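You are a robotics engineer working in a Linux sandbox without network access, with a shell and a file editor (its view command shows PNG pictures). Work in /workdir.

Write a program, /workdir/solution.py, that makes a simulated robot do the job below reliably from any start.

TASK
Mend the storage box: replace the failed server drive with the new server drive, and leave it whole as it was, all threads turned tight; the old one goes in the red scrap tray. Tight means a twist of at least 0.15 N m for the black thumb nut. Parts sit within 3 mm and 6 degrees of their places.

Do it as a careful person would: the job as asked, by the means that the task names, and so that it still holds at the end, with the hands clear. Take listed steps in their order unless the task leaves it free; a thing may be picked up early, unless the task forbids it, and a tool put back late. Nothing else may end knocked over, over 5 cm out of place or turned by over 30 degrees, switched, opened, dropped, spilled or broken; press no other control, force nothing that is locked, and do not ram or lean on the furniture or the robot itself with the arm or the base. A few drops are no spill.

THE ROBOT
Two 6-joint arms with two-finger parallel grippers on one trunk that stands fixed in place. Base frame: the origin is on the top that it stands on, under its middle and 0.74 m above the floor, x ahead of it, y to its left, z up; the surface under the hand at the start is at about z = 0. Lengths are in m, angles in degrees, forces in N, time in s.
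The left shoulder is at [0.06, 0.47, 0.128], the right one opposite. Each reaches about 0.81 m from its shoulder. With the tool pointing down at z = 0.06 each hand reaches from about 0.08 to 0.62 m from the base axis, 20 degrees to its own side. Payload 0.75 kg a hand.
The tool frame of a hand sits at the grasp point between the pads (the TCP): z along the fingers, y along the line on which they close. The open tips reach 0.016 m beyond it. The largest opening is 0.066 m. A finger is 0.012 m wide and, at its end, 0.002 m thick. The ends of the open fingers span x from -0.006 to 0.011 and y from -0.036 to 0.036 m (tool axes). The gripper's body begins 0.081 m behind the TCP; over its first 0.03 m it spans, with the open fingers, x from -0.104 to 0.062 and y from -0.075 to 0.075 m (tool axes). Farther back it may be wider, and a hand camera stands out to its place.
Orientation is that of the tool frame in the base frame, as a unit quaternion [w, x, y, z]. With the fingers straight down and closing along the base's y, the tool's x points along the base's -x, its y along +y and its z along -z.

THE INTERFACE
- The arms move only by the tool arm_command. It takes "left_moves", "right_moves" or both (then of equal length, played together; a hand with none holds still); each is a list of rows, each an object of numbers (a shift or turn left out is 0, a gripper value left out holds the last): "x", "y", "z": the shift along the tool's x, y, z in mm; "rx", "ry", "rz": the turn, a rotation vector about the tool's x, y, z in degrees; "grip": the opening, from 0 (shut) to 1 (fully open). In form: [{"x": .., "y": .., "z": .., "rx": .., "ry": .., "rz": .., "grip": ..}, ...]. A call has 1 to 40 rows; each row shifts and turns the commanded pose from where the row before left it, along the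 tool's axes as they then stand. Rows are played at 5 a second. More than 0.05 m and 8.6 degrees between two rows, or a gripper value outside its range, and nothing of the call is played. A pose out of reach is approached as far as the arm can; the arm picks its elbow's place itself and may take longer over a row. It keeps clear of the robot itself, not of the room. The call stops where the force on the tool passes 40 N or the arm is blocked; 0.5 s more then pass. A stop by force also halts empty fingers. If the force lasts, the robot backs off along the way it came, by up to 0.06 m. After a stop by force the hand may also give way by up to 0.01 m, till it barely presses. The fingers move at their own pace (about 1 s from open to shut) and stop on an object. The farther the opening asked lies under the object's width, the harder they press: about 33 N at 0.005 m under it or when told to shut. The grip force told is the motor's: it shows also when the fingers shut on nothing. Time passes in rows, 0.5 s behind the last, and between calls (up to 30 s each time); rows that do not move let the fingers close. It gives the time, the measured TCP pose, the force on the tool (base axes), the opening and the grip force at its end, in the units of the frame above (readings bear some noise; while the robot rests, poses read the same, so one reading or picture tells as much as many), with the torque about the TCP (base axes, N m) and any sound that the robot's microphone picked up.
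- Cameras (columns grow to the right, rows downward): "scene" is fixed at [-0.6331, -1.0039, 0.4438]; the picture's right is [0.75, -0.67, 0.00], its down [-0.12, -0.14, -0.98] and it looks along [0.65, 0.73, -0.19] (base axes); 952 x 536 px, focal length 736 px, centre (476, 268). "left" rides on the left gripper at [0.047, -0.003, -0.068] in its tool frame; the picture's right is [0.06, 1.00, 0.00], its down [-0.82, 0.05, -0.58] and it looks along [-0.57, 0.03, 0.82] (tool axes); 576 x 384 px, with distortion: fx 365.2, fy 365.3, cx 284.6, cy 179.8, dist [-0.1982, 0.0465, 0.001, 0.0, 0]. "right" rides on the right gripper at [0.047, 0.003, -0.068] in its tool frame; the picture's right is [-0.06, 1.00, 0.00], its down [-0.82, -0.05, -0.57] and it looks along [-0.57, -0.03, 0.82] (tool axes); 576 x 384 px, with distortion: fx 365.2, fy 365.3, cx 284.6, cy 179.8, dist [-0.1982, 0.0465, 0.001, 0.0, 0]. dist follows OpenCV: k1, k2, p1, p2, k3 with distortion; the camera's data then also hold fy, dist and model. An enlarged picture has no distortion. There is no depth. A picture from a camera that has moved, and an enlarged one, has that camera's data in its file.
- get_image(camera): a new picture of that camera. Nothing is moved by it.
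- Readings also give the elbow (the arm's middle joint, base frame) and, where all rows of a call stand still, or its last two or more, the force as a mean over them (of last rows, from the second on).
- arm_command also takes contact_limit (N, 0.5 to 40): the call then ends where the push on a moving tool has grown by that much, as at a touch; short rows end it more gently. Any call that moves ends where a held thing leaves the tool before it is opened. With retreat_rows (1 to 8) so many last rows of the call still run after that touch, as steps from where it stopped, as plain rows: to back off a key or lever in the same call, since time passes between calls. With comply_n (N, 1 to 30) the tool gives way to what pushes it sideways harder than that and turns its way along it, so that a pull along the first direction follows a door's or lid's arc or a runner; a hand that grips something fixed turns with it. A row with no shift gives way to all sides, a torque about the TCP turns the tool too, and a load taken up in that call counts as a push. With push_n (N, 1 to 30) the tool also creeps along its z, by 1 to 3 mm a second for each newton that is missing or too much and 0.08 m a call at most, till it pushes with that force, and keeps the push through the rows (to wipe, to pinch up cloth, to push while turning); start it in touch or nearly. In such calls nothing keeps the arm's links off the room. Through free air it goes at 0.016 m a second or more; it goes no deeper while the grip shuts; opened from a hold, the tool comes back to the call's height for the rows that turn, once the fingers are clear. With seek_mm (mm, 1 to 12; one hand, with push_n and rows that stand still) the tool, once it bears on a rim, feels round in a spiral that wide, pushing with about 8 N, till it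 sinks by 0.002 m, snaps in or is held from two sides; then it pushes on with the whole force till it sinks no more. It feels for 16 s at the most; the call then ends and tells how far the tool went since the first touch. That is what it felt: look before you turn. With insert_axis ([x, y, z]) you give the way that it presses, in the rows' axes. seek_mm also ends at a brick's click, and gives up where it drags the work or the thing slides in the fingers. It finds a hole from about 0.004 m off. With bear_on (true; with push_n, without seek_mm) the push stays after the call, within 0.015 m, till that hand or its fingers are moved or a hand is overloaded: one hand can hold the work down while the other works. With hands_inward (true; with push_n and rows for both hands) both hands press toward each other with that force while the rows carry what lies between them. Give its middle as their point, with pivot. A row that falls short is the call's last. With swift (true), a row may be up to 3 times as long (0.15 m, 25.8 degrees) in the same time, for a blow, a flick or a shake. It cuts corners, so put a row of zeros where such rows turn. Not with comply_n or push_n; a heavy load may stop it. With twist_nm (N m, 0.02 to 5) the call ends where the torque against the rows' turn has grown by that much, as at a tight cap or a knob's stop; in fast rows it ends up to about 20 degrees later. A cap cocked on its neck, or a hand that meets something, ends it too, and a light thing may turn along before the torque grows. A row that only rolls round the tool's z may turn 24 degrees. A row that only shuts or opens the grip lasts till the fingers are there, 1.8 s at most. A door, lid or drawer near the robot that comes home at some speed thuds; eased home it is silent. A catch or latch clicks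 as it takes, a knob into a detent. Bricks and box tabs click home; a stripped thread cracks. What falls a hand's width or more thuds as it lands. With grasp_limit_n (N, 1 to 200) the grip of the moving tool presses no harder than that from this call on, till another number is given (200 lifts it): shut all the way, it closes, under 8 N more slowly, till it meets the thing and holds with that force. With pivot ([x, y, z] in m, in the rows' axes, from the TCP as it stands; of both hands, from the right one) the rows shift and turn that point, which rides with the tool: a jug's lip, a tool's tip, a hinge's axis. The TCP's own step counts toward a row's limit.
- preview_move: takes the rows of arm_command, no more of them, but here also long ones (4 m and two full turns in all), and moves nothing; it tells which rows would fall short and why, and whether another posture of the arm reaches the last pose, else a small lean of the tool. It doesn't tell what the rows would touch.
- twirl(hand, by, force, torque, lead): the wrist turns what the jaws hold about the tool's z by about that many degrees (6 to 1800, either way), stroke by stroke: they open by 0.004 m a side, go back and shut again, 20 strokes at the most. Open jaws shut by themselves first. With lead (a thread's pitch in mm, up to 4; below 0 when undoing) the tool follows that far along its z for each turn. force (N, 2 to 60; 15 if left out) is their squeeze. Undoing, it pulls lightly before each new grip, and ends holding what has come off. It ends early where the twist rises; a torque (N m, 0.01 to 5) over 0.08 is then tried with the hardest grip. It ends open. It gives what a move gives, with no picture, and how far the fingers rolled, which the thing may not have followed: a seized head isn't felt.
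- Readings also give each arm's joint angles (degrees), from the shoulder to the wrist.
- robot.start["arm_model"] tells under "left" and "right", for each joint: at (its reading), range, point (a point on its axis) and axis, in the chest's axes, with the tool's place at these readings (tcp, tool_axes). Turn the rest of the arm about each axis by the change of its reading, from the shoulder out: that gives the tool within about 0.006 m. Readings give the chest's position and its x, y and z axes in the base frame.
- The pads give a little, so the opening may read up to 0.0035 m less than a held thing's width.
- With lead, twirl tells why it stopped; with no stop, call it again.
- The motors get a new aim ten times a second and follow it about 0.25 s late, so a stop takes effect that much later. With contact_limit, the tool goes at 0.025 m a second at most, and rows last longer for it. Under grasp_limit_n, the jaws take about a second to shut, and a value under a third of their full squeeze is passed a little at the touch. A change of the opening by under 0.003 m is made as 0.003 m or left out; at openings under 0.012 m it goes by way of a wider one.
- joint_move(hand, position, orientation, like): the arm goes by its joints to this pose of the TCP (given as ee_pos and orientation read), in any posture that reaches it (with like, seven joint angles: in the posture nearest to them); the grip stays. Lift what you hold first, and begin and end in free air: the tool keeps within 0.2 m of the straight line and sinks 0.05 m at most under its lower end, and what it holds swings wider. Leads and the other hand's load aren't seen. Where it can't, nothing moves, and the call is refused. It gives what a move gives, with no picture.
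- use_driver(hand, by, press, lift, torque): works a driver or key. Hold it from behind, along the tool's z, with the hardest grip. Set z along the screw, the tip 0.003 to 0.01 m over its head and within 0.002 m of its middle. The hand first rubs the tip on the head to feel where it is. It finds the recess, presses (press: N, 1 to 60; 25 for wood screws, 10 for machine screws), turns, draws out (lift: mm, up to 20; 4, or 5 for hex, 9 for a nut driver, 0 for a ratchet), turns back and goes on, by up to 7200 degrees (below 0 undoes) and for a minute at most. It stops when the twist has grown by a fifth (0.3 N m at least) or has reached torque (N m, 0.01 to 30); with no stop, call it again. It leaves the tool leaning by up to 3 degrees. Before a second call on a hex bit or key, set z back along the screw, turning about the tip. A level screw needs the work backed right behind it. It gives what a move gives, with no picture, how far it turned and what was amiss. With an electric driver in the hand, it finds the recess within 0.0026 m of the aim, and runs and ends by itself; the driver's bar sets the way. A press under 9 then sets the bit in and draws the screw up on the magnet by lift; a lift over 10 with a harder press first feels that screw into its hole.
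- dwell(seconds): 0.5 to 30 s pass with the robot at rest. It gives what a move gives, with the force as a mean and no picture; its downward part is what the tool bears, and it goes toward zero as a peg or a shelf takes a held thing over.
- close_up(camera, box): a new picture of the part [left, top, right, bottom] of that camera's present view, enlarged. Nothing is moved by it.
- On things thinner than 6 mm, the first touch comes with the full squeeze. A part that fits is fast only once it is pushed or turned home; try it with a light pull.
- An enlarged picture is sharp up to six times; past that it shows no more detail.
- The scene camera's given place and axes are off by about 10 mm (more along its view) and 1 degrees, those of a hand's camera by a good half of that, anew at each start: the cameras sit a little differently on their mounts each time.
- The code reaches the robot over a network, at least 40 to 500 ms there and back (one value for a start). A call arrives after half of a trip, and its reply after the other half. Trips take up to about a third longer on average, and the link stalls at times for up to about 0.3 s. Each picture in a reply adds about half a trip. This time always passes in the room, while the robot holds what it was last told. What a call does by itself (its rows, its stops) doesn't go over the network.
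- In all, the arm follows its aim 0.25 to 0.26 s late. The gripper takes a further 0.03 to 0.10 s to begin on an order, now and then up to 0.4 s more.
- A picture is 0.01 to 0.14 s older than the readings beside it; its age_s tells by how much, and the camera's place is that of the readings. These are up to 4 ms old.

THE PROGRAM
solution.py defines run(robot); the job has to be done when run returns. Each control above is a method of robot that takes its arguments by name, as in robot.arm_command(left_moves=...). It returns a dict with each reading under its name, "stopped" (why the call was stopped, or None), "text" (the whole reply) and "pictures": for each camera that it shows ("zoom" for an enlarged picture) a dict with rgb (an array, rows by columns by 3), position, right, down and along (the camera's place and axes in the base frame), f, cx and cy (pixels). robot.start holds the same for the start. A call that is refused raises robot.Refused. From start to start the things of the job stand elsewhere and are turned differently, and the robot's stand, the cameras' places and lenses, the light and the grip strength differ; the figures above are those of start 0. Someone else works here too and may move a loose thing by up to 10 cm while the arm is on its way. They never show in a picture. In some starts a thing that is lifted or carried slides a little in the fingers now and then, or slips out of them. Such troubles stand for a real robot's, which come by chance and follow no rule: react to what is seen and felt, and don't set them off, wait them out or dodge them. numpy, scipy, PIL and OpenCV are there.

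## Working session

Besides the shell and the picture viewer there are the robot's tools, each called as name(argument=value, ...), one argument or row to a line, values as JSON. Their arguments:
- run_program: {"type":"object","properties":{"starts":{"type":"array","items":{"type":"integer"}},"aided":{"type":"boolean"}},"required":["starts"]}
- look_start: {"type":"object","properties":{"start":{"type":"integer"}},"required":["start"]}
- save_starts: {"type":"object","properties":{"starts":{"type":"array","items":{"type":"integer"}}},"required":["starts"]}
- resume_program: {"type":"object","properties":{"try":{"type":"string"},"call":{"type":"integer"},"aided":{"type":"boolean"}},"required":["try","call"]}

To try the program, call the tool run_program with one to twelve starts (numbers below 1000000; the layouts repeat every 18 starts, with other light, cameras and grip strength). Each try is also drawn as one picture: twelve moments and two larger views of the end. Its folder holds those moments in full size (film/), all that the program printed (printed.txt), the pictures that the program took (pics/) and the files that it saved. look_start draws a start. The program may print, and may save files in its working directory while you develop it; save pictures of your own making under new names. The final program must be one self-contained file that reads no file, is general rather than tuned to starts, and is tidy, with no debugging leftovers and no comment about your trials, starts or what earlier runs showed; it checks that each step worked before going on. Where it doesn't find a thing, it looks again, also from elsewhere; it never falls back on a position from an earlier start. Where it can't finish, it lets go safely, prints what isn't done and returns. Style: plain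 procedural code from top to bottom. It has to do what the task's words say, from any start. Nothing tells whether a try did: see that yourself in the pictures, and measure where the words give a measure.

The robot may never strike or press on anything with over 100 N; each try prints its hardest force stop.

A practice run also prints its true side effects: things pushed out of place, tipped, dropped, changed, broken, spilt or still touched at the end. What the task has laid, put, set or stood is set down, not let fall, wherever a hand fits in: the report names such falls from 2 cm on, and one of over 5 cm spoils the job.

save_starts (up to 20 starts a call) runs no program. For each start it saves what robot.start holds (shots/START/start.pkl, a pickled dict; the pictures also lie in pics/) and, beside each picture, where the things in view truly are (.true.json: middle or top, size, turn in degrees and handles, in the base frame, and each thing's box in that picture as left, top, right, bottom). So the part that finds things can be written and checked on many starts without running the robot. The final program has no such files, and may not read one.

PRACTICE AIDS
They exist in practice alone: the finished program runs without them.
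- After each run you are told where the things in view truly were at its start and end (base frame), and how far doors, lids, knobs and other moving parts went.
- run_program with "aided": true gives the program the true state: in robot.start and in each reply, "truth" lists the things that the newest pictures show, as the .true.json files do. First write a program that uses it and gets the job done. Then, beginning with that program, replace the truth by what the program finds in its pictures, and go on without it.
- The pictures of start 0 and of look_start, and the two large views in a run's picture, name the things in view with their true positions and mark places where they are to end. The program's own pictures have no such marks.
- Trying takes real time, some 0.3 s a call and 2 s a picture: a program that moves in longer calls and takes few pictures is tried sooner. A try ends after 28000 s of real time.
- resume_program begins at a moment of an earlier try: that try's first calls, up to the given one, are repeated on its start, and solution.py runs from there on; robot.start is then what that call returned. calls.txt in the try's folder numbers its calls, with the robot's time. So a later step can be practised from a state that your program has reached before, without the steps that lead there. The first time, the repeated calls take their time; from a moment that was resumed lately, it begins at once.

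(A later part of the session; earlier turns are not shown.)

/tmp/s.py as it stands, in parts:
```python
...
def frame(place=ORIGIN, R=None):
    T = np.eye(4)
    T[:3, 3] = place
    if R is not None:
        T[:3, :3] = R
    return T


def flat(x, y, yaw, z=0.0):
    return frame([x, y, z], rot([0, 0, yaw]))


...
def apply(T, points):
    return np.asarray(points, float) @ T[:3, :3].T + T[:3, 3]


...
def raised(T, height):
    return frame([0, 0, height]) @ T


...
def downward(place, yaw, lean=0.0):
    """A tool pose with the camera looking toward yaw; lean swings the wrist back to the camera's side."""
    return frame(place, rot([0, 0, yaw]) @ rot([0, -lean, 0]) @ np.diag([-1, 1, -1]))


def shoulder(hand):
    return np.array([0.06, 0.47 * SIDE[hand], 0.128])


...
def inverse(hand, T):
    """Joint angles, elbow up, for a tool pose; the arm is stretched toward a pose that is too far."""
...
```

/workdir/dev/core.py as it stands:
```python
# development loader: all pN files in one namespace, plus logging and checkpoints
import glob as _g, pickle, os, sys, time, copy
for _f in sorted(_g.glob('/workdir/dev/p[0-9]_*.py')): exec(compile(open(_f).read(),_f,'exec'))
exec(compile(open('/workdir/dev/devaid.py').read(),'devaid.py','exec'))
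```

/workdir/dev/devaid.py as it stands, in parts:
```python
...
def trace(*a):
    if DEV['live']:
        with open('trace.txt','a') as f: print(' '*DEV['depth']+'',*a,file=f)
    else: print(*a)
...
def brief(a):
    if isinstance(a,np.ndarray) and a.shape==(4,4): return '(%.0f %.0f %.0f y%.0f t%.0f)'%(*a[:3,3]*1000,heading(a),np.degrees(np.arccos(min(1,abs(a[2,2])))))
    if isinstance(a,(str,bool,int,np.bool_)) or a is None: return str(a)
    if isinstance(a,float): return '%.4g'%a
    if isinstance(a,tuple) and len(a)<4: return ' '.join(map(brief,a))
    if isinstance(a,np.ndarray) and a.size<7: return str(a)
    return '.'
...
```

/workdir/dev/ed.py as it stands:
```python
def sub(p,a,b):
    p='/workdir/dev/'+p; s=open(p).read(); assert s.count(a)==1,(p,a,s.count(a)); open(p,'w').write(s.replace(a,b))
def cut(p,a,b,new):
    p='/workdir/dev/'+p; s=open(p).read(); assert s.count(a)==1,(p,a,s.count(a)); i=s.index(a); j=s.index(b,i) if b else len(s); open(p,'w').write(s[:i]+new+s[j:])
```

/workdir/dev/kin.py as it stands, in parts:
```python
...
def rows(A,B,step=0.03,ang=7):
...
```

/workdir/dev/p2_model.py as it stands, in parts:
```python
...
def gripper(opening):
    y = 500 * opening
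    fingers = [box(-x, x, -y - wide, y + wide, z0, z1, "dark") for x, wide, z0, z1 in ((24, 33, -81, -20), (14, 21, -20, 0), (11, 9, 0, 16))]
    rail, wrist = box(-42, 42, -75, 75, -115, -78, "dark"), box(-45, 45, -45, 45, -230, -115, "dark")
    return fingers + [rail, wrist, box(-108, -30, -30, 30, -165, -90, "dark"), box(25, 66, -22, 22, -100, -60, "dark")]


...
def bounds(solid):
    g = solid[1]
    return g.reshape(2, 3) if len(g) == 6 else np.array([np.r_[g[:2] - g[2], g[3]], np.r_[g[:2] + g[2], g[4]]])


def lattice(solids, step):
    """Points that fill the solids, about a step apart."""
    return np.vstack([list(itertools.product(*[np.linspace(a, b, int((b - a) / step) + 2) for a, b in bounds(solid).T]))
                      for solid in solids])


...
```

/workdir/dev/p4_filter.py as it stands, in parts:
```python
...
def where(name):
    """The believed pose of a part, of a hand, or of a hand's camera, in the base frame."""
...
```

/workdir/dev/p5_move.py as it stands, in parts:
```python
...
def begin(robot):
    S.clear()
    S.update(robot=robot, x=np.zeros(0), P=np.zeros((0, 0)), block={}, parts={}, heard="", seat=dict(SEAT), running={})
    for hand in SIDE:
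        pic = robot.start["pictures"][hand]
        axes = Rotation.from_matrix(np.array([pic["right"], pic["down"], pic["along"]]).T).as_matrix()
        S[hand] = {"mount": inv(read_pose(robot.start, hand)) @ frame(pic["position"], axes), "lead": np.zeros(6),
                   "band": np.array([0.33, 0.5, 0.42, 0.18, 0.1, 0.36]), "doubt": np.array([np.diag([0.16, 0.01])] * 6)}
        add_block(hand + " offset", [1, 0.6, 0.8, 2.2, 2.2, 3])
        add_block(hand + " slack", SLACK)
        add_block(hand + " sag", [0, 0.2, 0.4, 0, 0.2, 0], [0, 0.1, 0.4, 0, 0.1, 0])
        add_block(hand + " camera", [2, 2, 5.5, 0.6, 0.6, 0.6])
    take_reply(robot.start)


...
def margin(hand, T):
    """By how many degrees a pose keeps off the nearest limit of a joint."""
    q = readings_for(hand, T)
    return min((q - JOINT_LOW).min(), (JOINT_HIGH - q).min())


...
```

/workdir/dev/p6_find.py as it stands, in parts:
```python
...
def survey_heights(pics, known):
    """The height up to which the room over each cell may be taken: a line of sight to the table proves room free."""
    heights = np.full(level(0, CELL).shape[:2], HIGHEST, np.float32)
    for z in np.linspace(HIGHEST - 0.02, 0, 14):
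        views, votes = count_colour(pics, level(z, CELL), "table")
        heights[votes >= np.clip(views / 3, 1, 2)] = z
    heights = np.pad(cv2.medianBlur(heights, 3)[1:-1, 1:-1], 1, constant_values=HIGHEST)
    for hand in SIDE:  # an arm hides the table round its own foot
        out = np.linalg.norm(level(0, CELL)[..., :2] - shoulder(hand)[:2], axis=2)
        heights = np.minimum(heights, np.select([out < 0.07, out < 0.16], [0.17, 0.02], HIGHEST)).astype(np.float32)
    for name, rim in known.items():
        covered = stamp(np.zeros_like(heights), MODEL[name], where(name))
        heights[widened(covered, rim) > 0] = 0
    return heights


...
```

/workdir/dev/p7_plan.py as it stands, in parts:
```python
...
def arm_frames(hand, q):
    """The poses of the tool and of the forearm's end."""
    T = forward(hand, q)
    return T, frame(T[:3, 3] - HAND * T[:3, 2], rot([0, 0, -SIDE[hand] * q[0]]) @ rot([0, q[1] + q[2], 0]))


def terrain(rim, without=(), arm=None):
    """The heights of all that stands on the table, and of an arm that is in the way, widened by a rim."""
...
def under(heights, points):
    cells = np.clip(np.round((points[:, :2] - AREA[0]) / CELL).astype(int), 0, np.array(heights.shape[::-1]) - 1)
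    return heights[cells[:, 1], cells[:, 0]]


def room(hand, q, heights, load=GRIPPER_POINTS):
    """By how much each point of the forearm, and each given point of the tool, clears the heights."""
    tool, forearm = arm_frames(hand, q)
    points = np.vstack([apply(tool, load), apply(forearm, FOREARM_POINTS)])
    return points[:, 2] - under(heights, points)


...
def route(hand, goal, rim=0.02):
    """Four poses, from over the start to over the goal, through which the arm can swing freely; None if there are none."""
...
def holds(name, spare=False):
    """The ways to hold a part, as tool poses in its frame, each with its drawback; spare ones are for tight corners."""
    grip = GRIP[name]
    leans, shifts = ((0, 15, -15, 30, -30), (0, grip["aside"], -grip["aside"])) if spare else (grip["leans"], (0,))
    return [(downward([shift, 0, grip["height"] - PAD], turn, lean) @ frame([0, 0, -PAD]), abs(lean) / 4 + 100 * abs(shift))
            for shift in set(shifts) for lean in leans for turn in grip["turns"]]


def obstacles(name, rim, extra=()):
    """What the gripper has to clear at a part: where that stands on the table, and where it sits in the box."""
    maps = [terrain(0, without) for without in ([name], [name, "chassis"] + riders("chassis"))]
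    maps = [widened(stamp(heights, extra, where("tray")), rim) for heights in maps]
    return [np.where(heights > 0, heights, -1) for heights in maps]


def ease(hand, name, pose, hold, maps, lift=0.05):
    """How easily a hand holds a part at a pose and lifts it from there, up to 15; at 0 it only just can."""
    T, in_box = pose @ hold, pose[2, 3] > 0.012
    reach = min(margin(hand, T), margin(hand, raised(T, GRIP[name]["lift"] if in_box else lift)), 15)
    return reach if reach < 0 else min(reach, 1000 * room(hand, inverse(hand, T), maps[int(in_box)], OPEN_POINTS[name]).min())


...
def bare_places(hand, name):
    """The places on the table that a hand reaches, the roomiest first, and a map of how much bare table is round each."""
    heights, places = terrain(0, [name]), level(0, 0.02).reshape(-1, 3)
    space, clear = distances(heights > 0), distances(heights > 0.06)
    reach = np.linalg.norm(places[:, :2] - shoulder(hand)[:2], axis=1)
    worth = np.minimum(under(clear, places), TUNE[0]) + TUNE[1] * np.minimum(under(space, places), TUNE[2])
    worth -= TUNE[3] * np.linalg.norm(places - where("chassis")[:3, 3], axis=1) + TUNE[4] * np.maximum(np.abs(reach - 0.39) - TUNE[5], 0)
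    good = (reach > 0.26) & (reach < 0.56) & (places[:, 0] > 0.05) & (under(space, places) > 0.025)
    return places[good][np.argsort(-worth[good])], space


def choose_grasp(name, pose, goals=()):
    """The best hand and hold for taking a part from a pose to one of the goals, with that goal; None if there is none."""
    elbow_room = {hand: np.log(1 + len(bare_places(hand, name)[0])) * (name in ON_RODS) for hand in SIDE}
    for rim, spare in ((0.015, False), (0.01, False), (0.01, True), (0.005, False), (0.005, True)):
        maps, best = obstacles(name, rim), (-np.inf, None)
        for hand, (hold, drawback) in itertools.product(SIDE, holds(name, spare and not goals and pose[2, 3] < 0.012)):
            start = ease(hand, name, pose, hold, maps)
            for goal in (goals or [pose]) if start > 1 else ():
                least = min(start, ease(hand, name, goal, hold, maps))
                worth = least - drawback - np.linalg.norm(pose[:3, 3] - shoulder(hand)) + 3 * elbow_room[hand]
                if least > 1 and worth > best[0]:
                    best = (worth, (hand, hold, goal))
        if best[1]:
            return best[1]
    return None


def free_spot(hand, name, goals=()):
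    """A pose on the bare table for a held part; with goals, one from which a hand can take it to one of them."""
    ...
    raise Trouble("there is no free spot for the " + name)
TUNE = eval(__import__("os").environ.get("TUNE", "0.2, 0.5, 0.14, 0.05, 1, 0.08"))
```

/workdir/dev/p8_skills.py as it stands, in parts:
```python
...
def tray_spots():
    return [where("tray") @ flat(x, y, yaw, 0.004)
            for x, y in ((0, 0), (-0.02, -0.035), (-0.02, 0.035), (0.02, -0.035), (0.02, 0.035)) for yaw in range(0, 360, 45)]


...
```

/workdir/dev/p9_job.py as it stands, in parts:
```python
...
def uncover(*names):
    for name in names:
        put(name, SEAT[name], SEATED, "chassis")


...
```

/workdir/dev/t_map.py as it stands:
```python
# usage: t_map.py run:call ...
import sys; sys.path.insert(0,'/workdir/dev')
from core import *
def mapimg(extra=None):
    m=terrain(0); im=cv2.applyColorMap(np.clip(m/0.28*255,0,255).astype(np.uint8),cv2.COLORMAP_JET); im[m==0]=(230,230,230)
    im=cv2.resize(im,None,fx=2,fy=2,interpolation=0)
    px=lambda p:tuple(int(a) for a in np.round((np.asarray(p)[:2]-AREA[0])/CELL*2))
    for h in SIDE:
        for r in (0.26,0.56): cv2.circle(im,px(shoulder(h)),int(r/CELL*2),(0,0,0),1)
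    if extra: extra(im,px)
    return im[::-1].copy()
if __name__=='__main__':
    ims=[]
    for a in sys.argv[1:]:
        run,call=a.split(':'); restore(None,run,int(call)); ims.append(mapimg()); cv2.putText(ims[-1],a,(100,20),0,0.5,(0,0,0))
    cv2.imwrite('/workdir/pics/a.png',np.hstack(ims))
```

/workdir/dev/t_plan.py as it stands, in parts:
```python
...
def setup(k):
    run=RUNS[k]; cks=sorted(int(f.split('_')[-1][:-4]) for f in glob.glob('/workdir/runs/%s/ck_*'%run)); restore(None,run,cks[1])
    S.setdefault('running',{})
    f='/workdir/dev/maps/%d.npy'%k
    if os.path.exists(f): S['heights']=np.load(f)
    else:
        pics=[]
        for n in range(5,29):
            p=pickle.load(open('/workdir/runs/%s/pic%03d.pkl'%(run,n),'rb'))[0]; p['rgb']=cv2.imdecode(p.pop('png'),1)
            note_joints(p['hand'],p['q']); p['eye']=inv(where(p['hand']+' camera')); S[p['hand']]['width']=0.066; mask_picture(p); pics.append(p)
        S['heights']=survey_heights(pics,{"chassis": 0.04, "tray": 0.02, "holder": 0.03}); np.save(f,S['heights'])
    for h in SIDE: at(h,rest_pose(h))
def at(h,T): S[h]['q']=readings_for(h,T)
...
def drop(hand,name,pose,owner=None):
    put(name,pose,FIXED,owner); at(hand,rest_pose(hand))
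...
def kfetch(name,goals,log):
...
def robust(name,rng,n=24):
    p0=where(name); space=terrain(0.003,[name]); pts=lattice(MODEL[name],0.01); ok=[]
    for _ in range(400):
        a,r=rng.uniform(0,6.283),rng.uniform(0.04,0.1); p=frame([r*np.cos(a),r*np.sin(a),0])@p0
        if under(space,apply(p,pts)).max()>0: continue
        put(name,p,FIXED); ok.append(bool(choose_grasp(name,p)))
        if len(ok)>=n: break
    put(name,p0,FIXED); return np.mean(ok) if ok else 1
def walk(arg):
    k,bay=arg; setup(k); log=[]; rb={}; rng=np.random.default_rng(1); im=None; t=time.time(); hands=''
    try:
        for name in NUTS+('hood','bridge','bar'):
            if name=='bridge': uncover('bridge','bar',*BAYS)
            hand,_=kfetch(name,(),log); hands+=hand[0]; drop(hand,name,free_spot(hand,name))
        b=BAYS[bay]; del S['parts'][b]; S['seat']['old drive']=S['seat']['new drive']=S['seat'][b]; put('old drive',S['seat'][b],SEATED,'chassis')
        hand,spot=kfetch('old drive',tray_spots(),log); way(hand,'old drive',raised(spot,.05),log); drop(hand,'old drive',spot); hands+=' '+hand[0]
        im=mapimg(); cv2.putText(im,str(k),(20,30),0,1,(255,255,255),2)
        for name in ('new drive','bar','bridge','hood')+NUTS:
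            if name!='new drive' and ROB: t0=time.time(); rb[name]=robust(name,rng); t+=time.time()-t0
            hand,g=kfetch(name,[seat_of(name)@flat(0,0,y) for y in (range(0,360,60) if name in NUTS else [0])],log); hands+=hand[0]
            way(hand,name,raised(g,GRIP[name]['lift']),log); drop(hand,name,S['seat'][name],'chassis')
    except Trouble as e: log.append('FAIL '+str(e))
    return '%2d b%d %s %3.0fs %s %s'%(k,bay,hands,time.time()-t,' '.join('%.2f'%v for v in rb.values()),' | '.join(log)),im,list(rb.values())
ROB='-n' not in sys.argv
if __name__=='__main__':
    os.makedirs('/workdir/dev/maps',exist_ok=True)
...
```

View /workdir/pics/b.png

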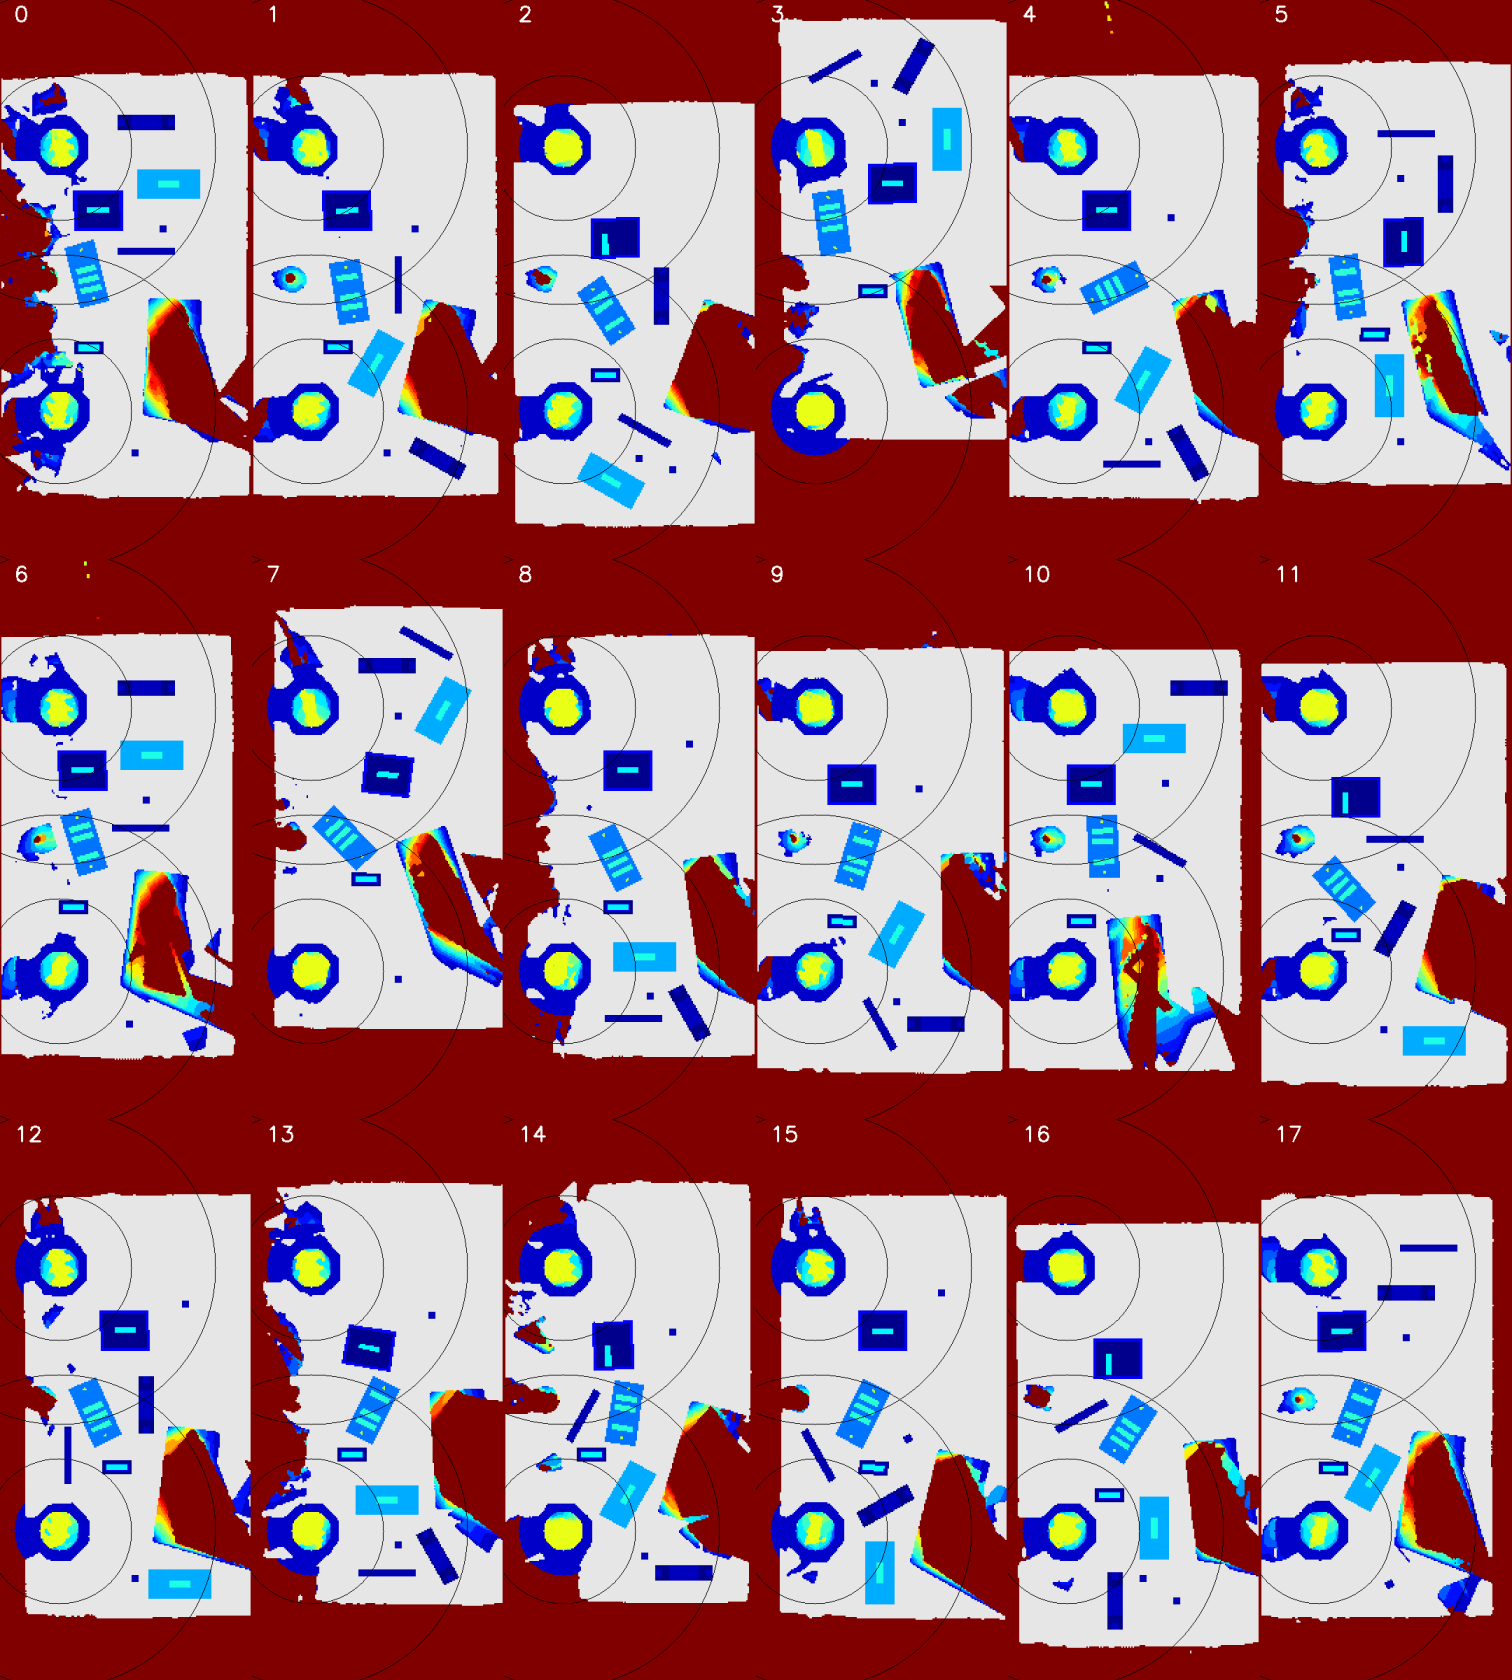

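```bash
cd /workdir/dev; python3 - <<'E'
from ed import *
sub('p6_find.py','''    for hand in SIDE:  # an arm hides''','''    rows = np.flatnonzero((heights == 0).sum(1) > 20)
    heights[:rows[0] + 5] = heights[rows[-1] - 4:] = 0.005  # beside the table there is air, but nothing to stand on
    for hand in SIDE:  # an arm hides''')
E
rm maps/*; cd ..; export OMP_NUM_THREADS=1 OPENBLAS_NUM_THREADS=1; time timeout 550 python3 dev/t_plan.py | grep -v "1.00 1.00 1.00 1.00 1.00 $"; for T in "0.2,1,0.14,0.05,1,0.08" "0.2,0.2,0.14,0.05,1,0.08" "0.2,0.5,0.14,0.2,1,0.08" "0.16,1,0.1,0.1,1,0.06"; do echo $T; TUNE=$T timeout 550 python3 dev/t_plan.py | grep "robust\|FAIL\|NOWAY"; done
```

```text
 0 b0 lrlll llllllr   1s 1.00 0.96 1.00 1.00 1.00 relay new drive(310 0 0 y90 t0)
 1 b1 lrrrl lrlrrlr   1s 1.00 0.83 1.00 1.00 1.00 
 2 b2 rrrrr rrrrrrr   1s 0.88 0.96 1.00 1.00 1.00 
 4 b0 lrrrr lrrrrlr   1s 0.92 0.67 1.00 1.00 1.00 
 7 b3 lrlll lrllllr   1s 0.79 1.00 1.00 1.00 1.00 
 8 b0 lrrrr lrrrrlr   1s 0.67 0.75 1.00 1.00 1.00 
 9 b1 lrrrr lrrrrlr   1s 0.92 1.00 1.00 1.00 1.00 
10 b2 lrllr lrrlllr   1s 0.92 1.00 1.00 1.00 1.00 
11 b3 rrrrr rrrrrrr   1s 1.00 0.96 1.00 1.00 1.00 
12 b0 lrrrr lrrrrlr   2s 0.96 1.00 1.00 1.00 1.00 
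13 b1 lrrrr lrrrrlr   1s 0.71 0.92 1.00 1.00 1.00 
14 b2 lrrrr rrrrrlr   1s 0.96 0.88 1.00 1.00 1.00 
15 b3 lrrrr lrrrrlr   1s 0.88 0.88 0.92 1.00 1.00 
16 b0 rrrrr rrrrrrr   1s 0.75 1.00 1.00 1.00 1.00 
robust [ 91.  93. 100. 100. 100.] 18
0.2,1,0.14,0.05,1,0.08
robust [ 89.  94. 100. 100. 100.] 18
0.2,0.2,0.14,0.05,1,0.08
robust [ 91.  91. 100. 100. 100.] 18
0.2,0.5,0.14,0.2,1,0.08
robust [ 90.  90. 100. 100. 100.] 18
0.16,1,0.1,0.1,1,0.06
robust [ 88.  92. 100. 100. 100.] 18
real	1m7.979s
user	2m6.936s
sys	0m6.058s
```

```bash
cd /workdir; python3 - <<'E'
import re
s=open('dev/t_plan.py').read()
s=s.replace("        if len(ok)>=n: break","""        if '-v' in sys.argv and not ok[-1]:
            mg=max(min(margin(h,p@w),margin(h,raised(p@w,.05))) for h in SIDE for w,_ in holds(name,True)); print('   ',name,brief(p0),'->',brief(p),'r %.2f'%min(np.linalg.norm(p[:2,3]-shoulder(h)[:2]) for h in SIDE),'margin %.0f'%mg)
        if len(ok)>=n: break""")
open('dev/t_plan.py','w').write(s)
E
export OMP_NUM_THREADS=1 OPENBLAS_NUM_THREADS=1; python3 dev/t_plan.py -v 4 8 13 16 7 | awk 'NR%2==0 || /robust/'
```

```text
    bar (230 -680 0 y0 t0) -> (259 -729 0 y0 t0) r 0.33 margin 48
    bar (230 -680 0 y0 t0) -> (201 -726 0 y0 t0) r 0.29 margin 48
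    bar (230 -680 0 y0 t0) -> (253 -724 0 y0 t0) r 0.32 margin 47
    bar (230 -680 0 y0 t0) -> (193 -734 0 y0 t0) r 0.30 margin 48
    bridge (470 -660 0 y0 t0) -> (393 -707 0 y0 t0) r 0.41 margin 43
    bridge (470 -660 0 y0 t0) -> (392 -714 0 y0 t0) r 0.41 margin 43
    bridge (470 -660 0 y0 t0) -> (430 -709 0 y0 t0) r 0.44 margin 43
    bar (70 -780 0 y0 t0) -> (70 -837 0 y0 t0) r 0.37 margin 36
    bar (70 -780 0 y0 t0) -> (-2 -842 0 y0 t0) r 0.38 margin 26
    bar (70 -780 0 y0 t0) -> (99 -829 0 y0 t0) r 0.36 margin 40
 8 b0 lrrrr lrrrrlr   1s 0.67 0.75 1.00 1.00 1.00 
16 b0 rrrrr rrrrrrr   1s 0.75 1.00 1.00 1.00 1.00 
robust [ 77.  87. 100. 100. 100.] 5
```

```bash
cd /workdir/dev; python3 - <<'E'
from ed import *
sub('p6_find.py','= 0.005  # beside','= 0.001  # beside')
sub('p7_plan.py','np.where(heights > 0, heights, -1)','np.where(heights > 0.002, heights, -1)')
E
rm maps/*; cd ..; export OMP_NUM_THREADS=1 OPENBLAS_NUM_THREADS=1; timeout 550 python3 dev/t_plan.py -v | grep -v "1.00 1.00 1.00 1.00 1.00 $" | awk 'NR%2==0 || /robust/'
```

```text
    bridge (430 -620 0 y-30 t0) -> (425 -555 0 y-30 t0) r 0.37 margin 45
    bridge (430 -620 0 y-30 t0) -> (401 -551 0 y-30 t0) r 0.35 margin 47
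    bar (510 -640 0 y-30 t0) -> (562 -557 0 y-30 t0) r 0.51 margin 39
    bar (90 -200 0 y90 t0) -> (-7 -207 0 y90 t0) r 0.27 margin 2
    bar (410 -580 0 y-30 t0) -> (453 -532 0 y-30 t0) r 0.40 margin 46
    bar (410 -580 0 y-30 t0) -> (442 -498 0 y-30 t0) r 0.38 margin 47
    bar (70 -200 0 y120 t0) -> (8 -261 0 y120 t0) r 0.22 margin 1
    bar (70 -200 0 y120 t0) -> (87 -124 0 y120 t0) r 0.35 margin 24
    bridge (330 -380 0 y60 t0) -> (385 -381 0 y60 t0) r 0.34 margin 49
    hood (410 -100 0 y60 t0) -> (437 -173 0 y60 t0) r 0.48 margin 45
 0 b0 lrlll llllllr   1s 1.00 1.00 1.00 1.00 1.00 relay new drive(310 0 0 y90 t0)
 2 b2 rrrrr rrrrrrr   1s 0.88 0.96 1.00 1.00 1.00 
12 b0 lrrrr lrrrrlr   2s 0.96 1.00 1.00 1.00 1.00 
15 b3 lrrrr lrrrrlr   1s 0.88 0.88 0.92 1.00 1.00 
robust [ 98.  98. 100. 100. 100.] 18
```

```bash
cd /workdir/dev; python3 - <<'E'
from ed import *
sub('p7_plan.py','''    worth = np.minimum(under(clear, places), TUNE[0]) + TUNE[1] * np.minimum(under(space, places), TUNE[2])
    worth -= TUNE[3] * np.linalg.norm(places - where("chassis")[:3, 3], axis=1) + TUNE[4] * np.maximum(np.abs(reach - 0.39) - TUNE[5], 0)
''','''    worth = np.minimum(under(clear, places), 0.2) + np.minimum(under(space, places), 0.14) / 2
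    worth -= np.linalg.norm(places - where("chassis")[:3, 3], axis=1) / 20 + np.maximum(np.abs(reach - 0.39) - 0.08, 0)
''')
cut('p7_plan.py','TUNE = eval',None,'''

def apart(points, solids, T):
    """The least distance between points and the solids at T."""
    local = apply(inv(T), points)
    return min(np.linalg.norm(local - np.clip(local, *bounds(solid)), axis=1).min() for solid in solids)


def pressing_poses(hand):
    """Poses, the best first, in which a hand's shut fingertips stand on a sound drive, clear of the other, pulling hand."""
    heights, shut, found = terrain(0.005), lattice(gripper(0), 0.015), []
    tool, forearm = arm_frames(OTHER[hand], inverse(OTHER[hand], where(OTHER[hand])))
    busy = [(gripper(0.015), tool), (gripper(0.015), raised(tool, 0.035)), (FOREARM_SHAPE, forearm)]
    pulled = S["seat"]["old drive"][0, 3]
    for bay, y in itertools.product(set(BAYS) & set(S["parts"]), (-0.024, 0, 0.024)):
        spot = np.array([SEAT[bay][0, 3], y, 0.116])
        leverage = min(min((0.18 + s * spot[0]) / (0.11 + s * pulled) for s in BOTH), (0.085 - abs(y)) / 0.052, 1.25)
        for yaw, lean, turn in itertools.product(range(0, 360, 15), (30, 45, 60), range(0, 360, 90)):
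            T = downward(apply(where("chassis"), spot), yaw, lean) @ flat(0, 0, turn) @ frame([-0.003, 0, -0.016])
            way = [raised(T, 0.015) @ frame([0, 0, -back]) for back in (0, 0.05, 0.1)]
            reach = margin(hand, T) > 2 and min(margin(hand, pose) for pose in way)
            if reach > 2 and all(room(hand, inverse(hand, pose), heights, shut).min() > 0 for pose in way):
                own = [apply(pose, shut) for pose in way] + [apply(arm_frames(hand, inverse(hand, T))[1], FOREARM_POINTS)]
                free = min(apart(np.vstack(own), solids, pose) for solids, pose in busy)
                if free > 0.006:
                    found.append((40 * leverage + 500 * min(free, 0.03) + min(reach, 12) / 2, T, leverage, free, reach, yaw, lean, turn))
    return sorted(found, key=lambda f: -f[0])
''')
E
cat > t_press.py <<'E'
from t_plan import *
def one(arg):
    k,bay=arg; setup(k); log=[]
    for name in NUTS+('hood','bridge','bar'):
        if name=='bridge': uncover('bridge','bar',*BAYS)
        hand,_=kfetch(name,(),log); drop(hand,name,free_spot(hand,name))
    b=BAYS[bay]; del S['parts'][b]; S['seat']['old drive']=S['seat']['new drive']=S['seat'][b]; put('old drive',S['seat'][b],SEATED,'chassis')
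    c=choose_grasp('old drive',where('old drive'),tray_spots()) or choose_grasp('old drive',where('old drive'))
    at(c[0],where('old drive')@c[1]); t=time.time(); f=pressing_poses(OTHER[c[0]]); t=time.time()-t
    r=None
    if f: r=bool(route(OTHER[c[0]],raised(f[0][1],.015)@frame([0,0,-.1])))
    return '%2d b%d %s t%.0f n%d %.1fs '%(k,bay,c[0][0],np.degrees(np.arccos(-c[1][2,2])),len(f),t)+('lev %.2f free %.3f reach %.0f yaw %d lean %d turn %d'%f[0][2:]+' route %s'%r if f else 'NONE')
if __name__=='__main__':
    with Pool(2) as P: R=P.map(one,[(k,b) for k in range(18) for b in range(4)],1)
    print('\n'.join(R))
E
export OMP_NUM_THREADS=1 OPENBLAS_NUM_THREADS=1; timeout 570 python3 t_press.py
```

```text
 0 b0 l t0 n20 1.9s lev 0.77 free 0.031 reach 44 yaw 120 lean 45 turn 90 route True
 0 b1 l t0 n1 2.0s lev 0.98 free 0.007 reach 38 yaw 135 lean 45 turn 0 route True
 0 b2 l t0 n0 1.8s NONE
 0 b3 l t0 n0 2.3s NONE
 1 b0 l t0 n38 3.1s lev 0.99 free 0.016 reach 14 yaw 90 lean 60 turn 90 route True
 1 b1 l t20 n12 3.1s lev 0.98 free 0.020 reach 33 yaw 135 lean 45 turn 90 route True
 1 b2 r t0 n14 2.7s lev 0.98 free 0.025 reach 28 yaw 255 lean 60 turn 180 route True
 1 b3 r t0 n77 2.8s lev 0.99 free 0.025 reach 27 yaw 255 lean 60 turn 180 route True
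 2 b0 r t20 n4 2.5s lev 0.99 free 0.011 reach 20 yaw 225 lean 60 turn 180 route True
 2 b1 r t20 n3 2.3s lev 1.17 free 0.007 reach 35 yaw 225 lean 60 turn 180 route True
 2 b2 r t20 n43 2.3s lev 0.98 free 0.027 reach 26 yaw 255 lean 60 turn 180 route True
 2 b3 r t20 n130 2.5s lev 0.99 free 0.027 reach 26 yaw 255 lean 60 turn 180 route True
 3 b0 l t0 n28 0.9s lev 0.99 free 0.025 reach 27 yaw 120 lean 60 turn 180 route True
 3 b1 l t0 n4 1.0s lev 0.98 free 0.019 reach 24 yaw 135 lean 60 turn 0 route True
 3 b2 l t0 n0 0.6s NONE
 3 b3 l t0 n0 0.8s NONE
 4 b0 l t10 n84 3.8s lev 0.99 free 0.023 reach 21 yaw 90 lean 60 turn 180 route True
 4 b1 l t10 n18 3.7s lev 0.98 free 0.021 reach 17 yaw 90 lean 60 turn 0 route True
 4 b2 l t10 n0 3.5s NONE
 4 b3 l t10 n6 4.1s lev 0.99 free 0.008 reach 31 yaw 135 lean 45 turn 90 route True
 5 b0 l t0 n28 2.4s lev 0.99 free 0.020 reach 44 yaw 120 lean 60 turn 0 route True
 5 b1 l t0 n2 2.3s lev 0.98 free 0.007 reach 43 yaw 120 lean 45 turn 0 route True
 5 b2 r t30 n0 2.3s NONE
 5 b3 r t30 n27 2.4s lev 0.77 free 0.039 reach 28 yaw 255 lean 60 turn 180 route True
 6 b0 l t0 n30 2.8s lev 0.99 free 0.026 reach 5 yaw 90 lean 60 turn 180 route True
 6 b1 l t0 n1 2.6s lev 0.98 free 0.006 reach 39 yaw 135 lean 45 turn 0 route True
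 6 b2 l t0 n0 2.5s NONE
 6 b3 r t0 n65 3.0s lev 0.99 free 0.023 reach 24 yaw 255 lean 60 turn 180 route True
 7 b0 l t0 n47 2.6s lev 0.99 free 0.020 reach 26 yaw 105 lean 60 turn 0 route True
 7 b1 l t0 n11 2.4s lev 0.98 free 0.024 reach 32 yaw 105 lean 60 turn 180 route True
 7 b2 l t0 n0 2.3s NONE
 7 b3 l t20 n0 2.6s NONE
 8 b0 l t10 n56 3.6s lev 0.99 free 0.024 reach 22 yaw 90 lean 60 turn 0 route True
 8 b1 r t0 n0 2.5s NONE
 8 b2 r t0 n14 2.7s lev 0.98 free 0.025 reach 14 yaw 270 lean 60 turn 180 route True
 8 b3 r t0 n68 2.9s lev 0.99 free 0.025 reach 14 yaw 270 lean 60 turn 180 route True
 9 b0 l t0 n68 3.7s lev 0.99 free 0.026 reach 21 yaw 90 lean 60 turn 180 route True
 9 b1 l t20 n39 3.5s lev 0.98 free 0.029 reach 30 yaw 105 lean 60 turn 180 route True
 9 b2 r t30 n23 2.7s lev 0.98 free 0.032 reach 16 yaw 210 lean 60 turn 180 route True
 9 b3 r t30 n126 2.7s lev 0.99 free 0.029 reach 12 yaw 300 lean 45 turn 180 route True
10 b0 l t0 n53 3.3s lev 0.99 free 0.020 reach 33 yaw 135 lean 60 turn 180 route True
10 b1 l t0 n4 3.3s lev 0.98 free 0.013 reach 30 yaw 135 lean 60 turn 90 route True
10 b2 l t30 n15 3.1s lev 1.17 free 0.010 reach 20 yaw 150 lean 60 turn 180 route True
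10 b3 r t30 n82 3.0s lev 0.99 free 0.026 reach 10 yaw 300 lean 45 turn 0 route True
11 b0 r t20 n0 1.7s NONE
11 b1 r t20 n0 1.5s NONE
11 b2 r t20 n31 1.7s lev 0.98 free 0.025 reach 15 yaw 255 lean 60 turn 180 route True
11 b3 r t20 n111 1.8s lev 0.99 free 0.025 reach 17 yaw 255 lean 60 turn 180 route True
12 b0 l t0 n49 2.8s lev 0.99 free 0.025 reach 14 yaw 90 lean 60 turn 180 route True
12 b1 l t10 n18 2.6s lev 0.98 free 0.027 reach 16 yaw 90 lean 60 turn 180 route True
12 b2 r t0 n13 2.7s lev 0.98 free 0.025 reach 10 yaw 270 lean 60 turn 180 route True
12 b3 r t0 n67 2.7s lev 0.99 free 0.025 reach 10 yaw 270 lean 60 turn 180 route True
13 b0 l t10 n75 3.2s lev 0.99 free 0.027 reach 26 yaw 90 lean 60 turn 180 route True
13 b1 l t20 n28 3.2s lev 0.98 free 0.030 reach 28 yaw 90 lean 60 turn 180 route True
13 b2 l t20 n0 3.1s NONE
13 b3 l t30 n2 3.3s lev 1.17 free 0.010 reach 40 yaw 120 lean 60 turn 180 route True
14 b0 l t10 n28 3.3s lev 0.99 free 0.027 reach 45 yaw 105 lean 60 turn 180 route True
14 b1 l t20 n0 3.2s NONE
14 b2 r t30 n21 2.6s lev 0.98 free 0.033 reach 25 yaw 225 lean 60 turn 180 route True
14 b3 r t30 n64 2.7s lev 0.99 free 0.033 reach 25 yaw 225 lean 60 turn 180 route True
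15 b0 l t10 n75 3.6s lev 0.99 free 0.024 reach 23 yaw 90 lean 60 turn 0 route True
15 b1 l t10 n21 3.5s lev 0.98 free 0.022 reach 34 yaw 105 lean 60 turn 0 route True
15 b2 l t20 n0 3.5s NONE
15 b3 l t30 n40 3.9s lev 0.99 free 0.019 reach 17 yaw 150 lean 45 turn 180 route True
16 b0 r t20 n0 2.4s NONE
16 b1 r t20 n0 2.2s NONE
16 b2 r t20 n0 2.4s NONE
16 b3 r t20 n20 2.3s lev 0.77 free 0.033 reach 17 yaw 270 lean 60 turn 180 route True
17 b0 l t0 n34 3.2s lev 0.99 free 0.026 reach 19 yaw 90 lean 60 turn 180 route True
17 b1 l t10 n13 3.1s lev 0.98 free 0.023 reach 29 yaw 105 lean 60 turn 0 route True
17 b2 l t20 n0 3.2s NONE
17 b3 l t30 n12 3.6s lev 0.77 free 0.035 reach 19 yaw 150 lean 45 turn 90 route True
```

```bash
cd /workdir/dev; python3 - <<'E'
from ed import *
sub('p7_plan.py','''    for bay, y in itertools.product(set(BAYS) & set(S["parts"]), (-0.024, 0, 0.024)):
        spot = np.array([SEAT[bay][0, 3], y, 0.116])
        leverage = min(min((0.18 + s * spot[0]) / (0.11 + s * pulled) for s in BOTH), (0.085 - abs(y)) / 0.052, 1.25)
        for yaw, lean, turn in itertools.product(range(0, 360, 15), (30, 45, 60), range(0, 360, 90)):
            T = downward(apply(where("chassis"), spot), yaw, lean) @ flat(0, 0, turn) @ frame([-0.003, 0, -0.016])
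''','''    ledges = [(SEAT[bay][0, 3], 0.116, (45, 60)) for bay in BAYS if bay in S["parts"]] + [(0.1 * s, 0.0675, (60, 70)) for s in BOTH]
    for (x, z, leans), y in itertools.product(ledges, (-0.024, 0, 0.024)):
        leverage = min(min((0.18 + s * x) / (0.11 + s * pulled) for s in BOTH), (0.085 - abs(y)) / 0.052, 1.25)
        for yaw, lean, turn in itertools.product(range(0, 360, 15), leans, range(0, 360, 90)):
            T = downward(apply(where("chassis"), [x, y, z]), yaw, lean) @ flat(0, 0, turn) @ frame([-0.003, 0, -0.016])
''')
sub('p7_plan.py','reach, yaw, lean, turn))','reach, yaw, lean, turn, x*1000, y*1000))')
sub('t_press.py',"turn %d'","turn %d x %d y %d'")
E
export OMP_NUM_THREADS=1 OPENBLAS_NUM_THREADS=1; timeout 570 python3 t_press.py > /tmp/press.txt; grep -c . /tmp/press.txt; grep "NONE\|lev 0.[0-8]\|x -\?100\|False" /tmp/press.txt
```

```text
72
 0 b0 l t0 n21 0.9s lev 0.77 free 0.031 reach 44 yaw 120 lean 45 turn 90 x 53 y 24 route True
 0 b2 l t0 n4 0.9s lev 0.87 free 0.034 reach 32 yaw 120 lean 60 turn 0 x 100 y -24 route True
 0 b3 l t0 n2 1.0s lev 1.17 free 0.016 reach 28 yaw 105 lean 60 turn 180 x 100 y 24 route True
 2 b0 r t20 n47 1.4s lev 1.17 free 0.029 reach 12 yaw 270 lean 60 turn 180 x -100 y 24 route True
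 3 b2 l t0 n10 0.5s lev 0.87 free 0.040 reach 15 yaw 105 lean 60 turn 0 x 100 y -24 route True
 3 b3 l t0 n7 0.6s lev 1.17 free 0.024 reach 25 yaw 105 lean 70 turn 90 x 100 y -24 route True
 4 b0 l t10 n82 1.8s lev 1.17 free 0.017 reach 29 yaw 105 lean 70 turn 270 x -100 y 24 route True
 4 b2 l t10 n4 1.7s lev 0.87 free 0.023 reach 34 yaw 135 lean 70 turn 90 x 100 y 24 route True
 4 b3 l t10 n9 1.8s lev 1.17 free 0.016 reach 34 yaw 135 lean 70 turn 90 x 100 y 24 route True
 5 b2 r t30 n49 1.4s lev 0.62 free 0.063 reach 25 yaw 240 lean 70 turn 90 x -100 y -24 route True
 5 b3 r t30 n79 1.4s lev 0.77 free 0.039 reach 28 yaw 255 lean 60 turn 180 x -54 y 24 route True
 6 b2 l t0 n5 1.1s lev 0.87 free 0.033 reach 13 yaw 90 lean 60 turn 0 x 100 y 24 route True
 7 b2 l t0 n0 1.1s NONE
 7 b3 l t20 n0 1.2s NONE
 8 b1 r t0 n45 1.4s lev 0.87 free 0.034 reach 21 yaw 210 lean 70 turn 180 x -100 y 24 route True
11 b0 r t20 n2 1.0s lev 1.17 free 0.007 reach 15 yaw 255 lean 70 turn 90 x -100 y 24 route True
11 b1 r t20 n8 1.0s lev 0.87 free 0.023 reach 15 yaw 255 lean 70 turn 90 x -100 y 24 route True
13 b2 l t20 n4 1.3s lev 0.87 free 0.048 reach 40 yaw 120 lean 60 turn 90 x 100 y 24 route True
13 b3 l t30 n6 1.5s lev 1.17 free 0.027 reach 31 yaw 120 lean 60 turn 270 x 100 y 24 route True
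14 b1 l t20 n1 1.3s lev 0.62 free 0.075 reach 17 yaw 90 lean 60 turn 0 x 100 y -24 route True
15 b2 l t20 n3 1.4s lev 0.87 free 0.036 reach 6 yaw 90 lean 60 turn 270 x 100 y -24 route True
15 b3 l t30 n40 1.6s lev 1.17 free 0.022 reach 3 yaw 75 lean 60 turn 90 x 100 y 24 route True
16 b0 r t20 n33 1.4s lev 1.17 free 0.028 reach 22 yaw 240 lean 70 turn 180 x -100 y 24 route True
16 b1 r t20 n55 1.3s lev 0.87 free 0.036 reach 25 yaw 225 lean 60 turn 0 x -100 y -24 route True
16 b2 r t20 n62 1.4s lev 0.62 free 0.072 reach 25 yaw 225 lean 60 turn 0 x -100 y -24 route True
16 b3 r t20 n82 1.3s lev 0.77 free 0.033 reach 17 yaw 270 lean 60 turn 180 x -54 y -24 route True
17 b2 l t20 n0 1.2s NONE
17 b3 l t30 n11 1.2s lev 0.77 free 0.035 reach 19 yaw 150 lean 45 turn 90 x -54 y 24 route True
```

```bash
cd /workdir/dev; python3 - <<'E'
from ed import *
cut('p7_plan.py','def pressing_poses(hand):',None,'''def run_up(T):
    """The poses through which a leaning tool comes in over the pose T."""
    return [raised(T, 0.015) @ frame([0, 0, -back]) for back in (0.12, 0.06, 0)]


def pressing_pose(hand):
    """Where a hand's shut fingertips best hold the box down, on a sound drive or an end wall, while the other hand pulls."""
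    shut, pulled = lattice(gripper(0), 0.015), S["seat"]["old drive"][0, 3]
    maps = [terrain(0.01, arm=OTHER[hand])] + [terrain(0.005)] * 2
    tool, forearm = arm_frames(OTHER[hand], inverse(OTHER[hand], where(OTHER[hand])))
    busy = [(gripper(0.015), tool), (gripper(0.015), raised(tool, 0.035)), (FOREARM_SHAPE, forearm)]
    ledges = [(SEAT[bay][0, 3], 0.116, 0.016, (45, 60), range(0, 360, 15)) for bay in BAYS if bay in S["parts"]]
    ledges += [(0.108 * s, 0.0705, 0.006, (60, 70), range(90 * s - 150, 90 * s - 29, 15)) for s in BOTH]
    best = (0, None)
    for (x, z, tip, leans, yaws), y in itertools.product(ledges, (-0.024, 0, 0.024)):
        leverage = min(min((0.18 + s * x) / (0.11 + s * pulled) for s in BOTH), (0.085 - abs(y)) / 0.052, 1.25)
        for yaw, lean, turn in itertools.product(yaws, leans, range(0, 360, 90)):
            T = where("chassis") @ downward([x, y, z], yaw, lean) @ flat(0, 0, turn) @ frame([-0.003, 0, -tip])
            way = run_up(T)
            reach = margin(hand, T) > 2 and min(margin(hand, pose) for pose in way)
            if reach > 2 and all(room(hand, inverse(hand, pose), heights, shut).min() > 0 for pose, heights in zip(way, maps)):
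                own = [apply(pose, shut) for pose in way] + [apply(arm_frames(hand, inverse(hand, T))[1], FOREARM_POINTS)]
                free = min(apart(np.vstack(own), solids, pose) for solids, pose in busy)
                worth = 40 * leverage + 500 * min(free, 0.03) + min(reach, 12) / 2
                if free > 0.006 and worth > best[0]:
                    best = (worth, T)
                    trace('press', 'lev %.2f free %.3f reach %.0f yaw %d lean %d turn %d x %d y %d' % (leverage, free, reach, yaw, lean, turn, x * 1000, y * 1000))
    return best[1]
''')
sub('p7_plan.py','''            start = ease(hand, name, pose, hold, maps)
            for goal in (goals or [pose]) if start > 1 else ():''','''            start = ease(hand, name, pose, hold, maps)
            for goal in (goals or [pose]) if start > 1 and (hand, name, S["parts"][name]["owner"]) not in S["barred"] else ():''')
sub('p5_move.py','running={})','running={}, barred=[])')
sub('t_plan.py',"S.setdefault('running',{})","S.setdefault('running',{}); S.setdefault('barred',[])")
sub('t_press.py',"f=pressing_poses(OTHER[c[0]])","L=[]; core.trace=lambda *a:L.append(a[1]); f=pressing_pose(OTHER[c[0]])")
cut('t_press.py',"    if f: r=","if __name__","""    if f is not None: r=bool(route(OTHER[c[0]],run_up(f)[0]))
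    return '%2d b%d %s t%.0f %.1fs '%(k,bay,c[0][0],np.degrees(np.arccos(-c[1][2,2])),t)+(L[-1]+' route %s'%r if L else 'NONE')
""")
E
python3 - <<'E'
import sys; sys.path.insert(0,'/workdir/dev')
from core import *
print(downward([0,0,0],0,60)[:3,2], downward([0,0,0],90,60)[:3,2])
E
```

```text
[ 0.9  0.  -0.5] [ 0.   0.9 -0.5]
```

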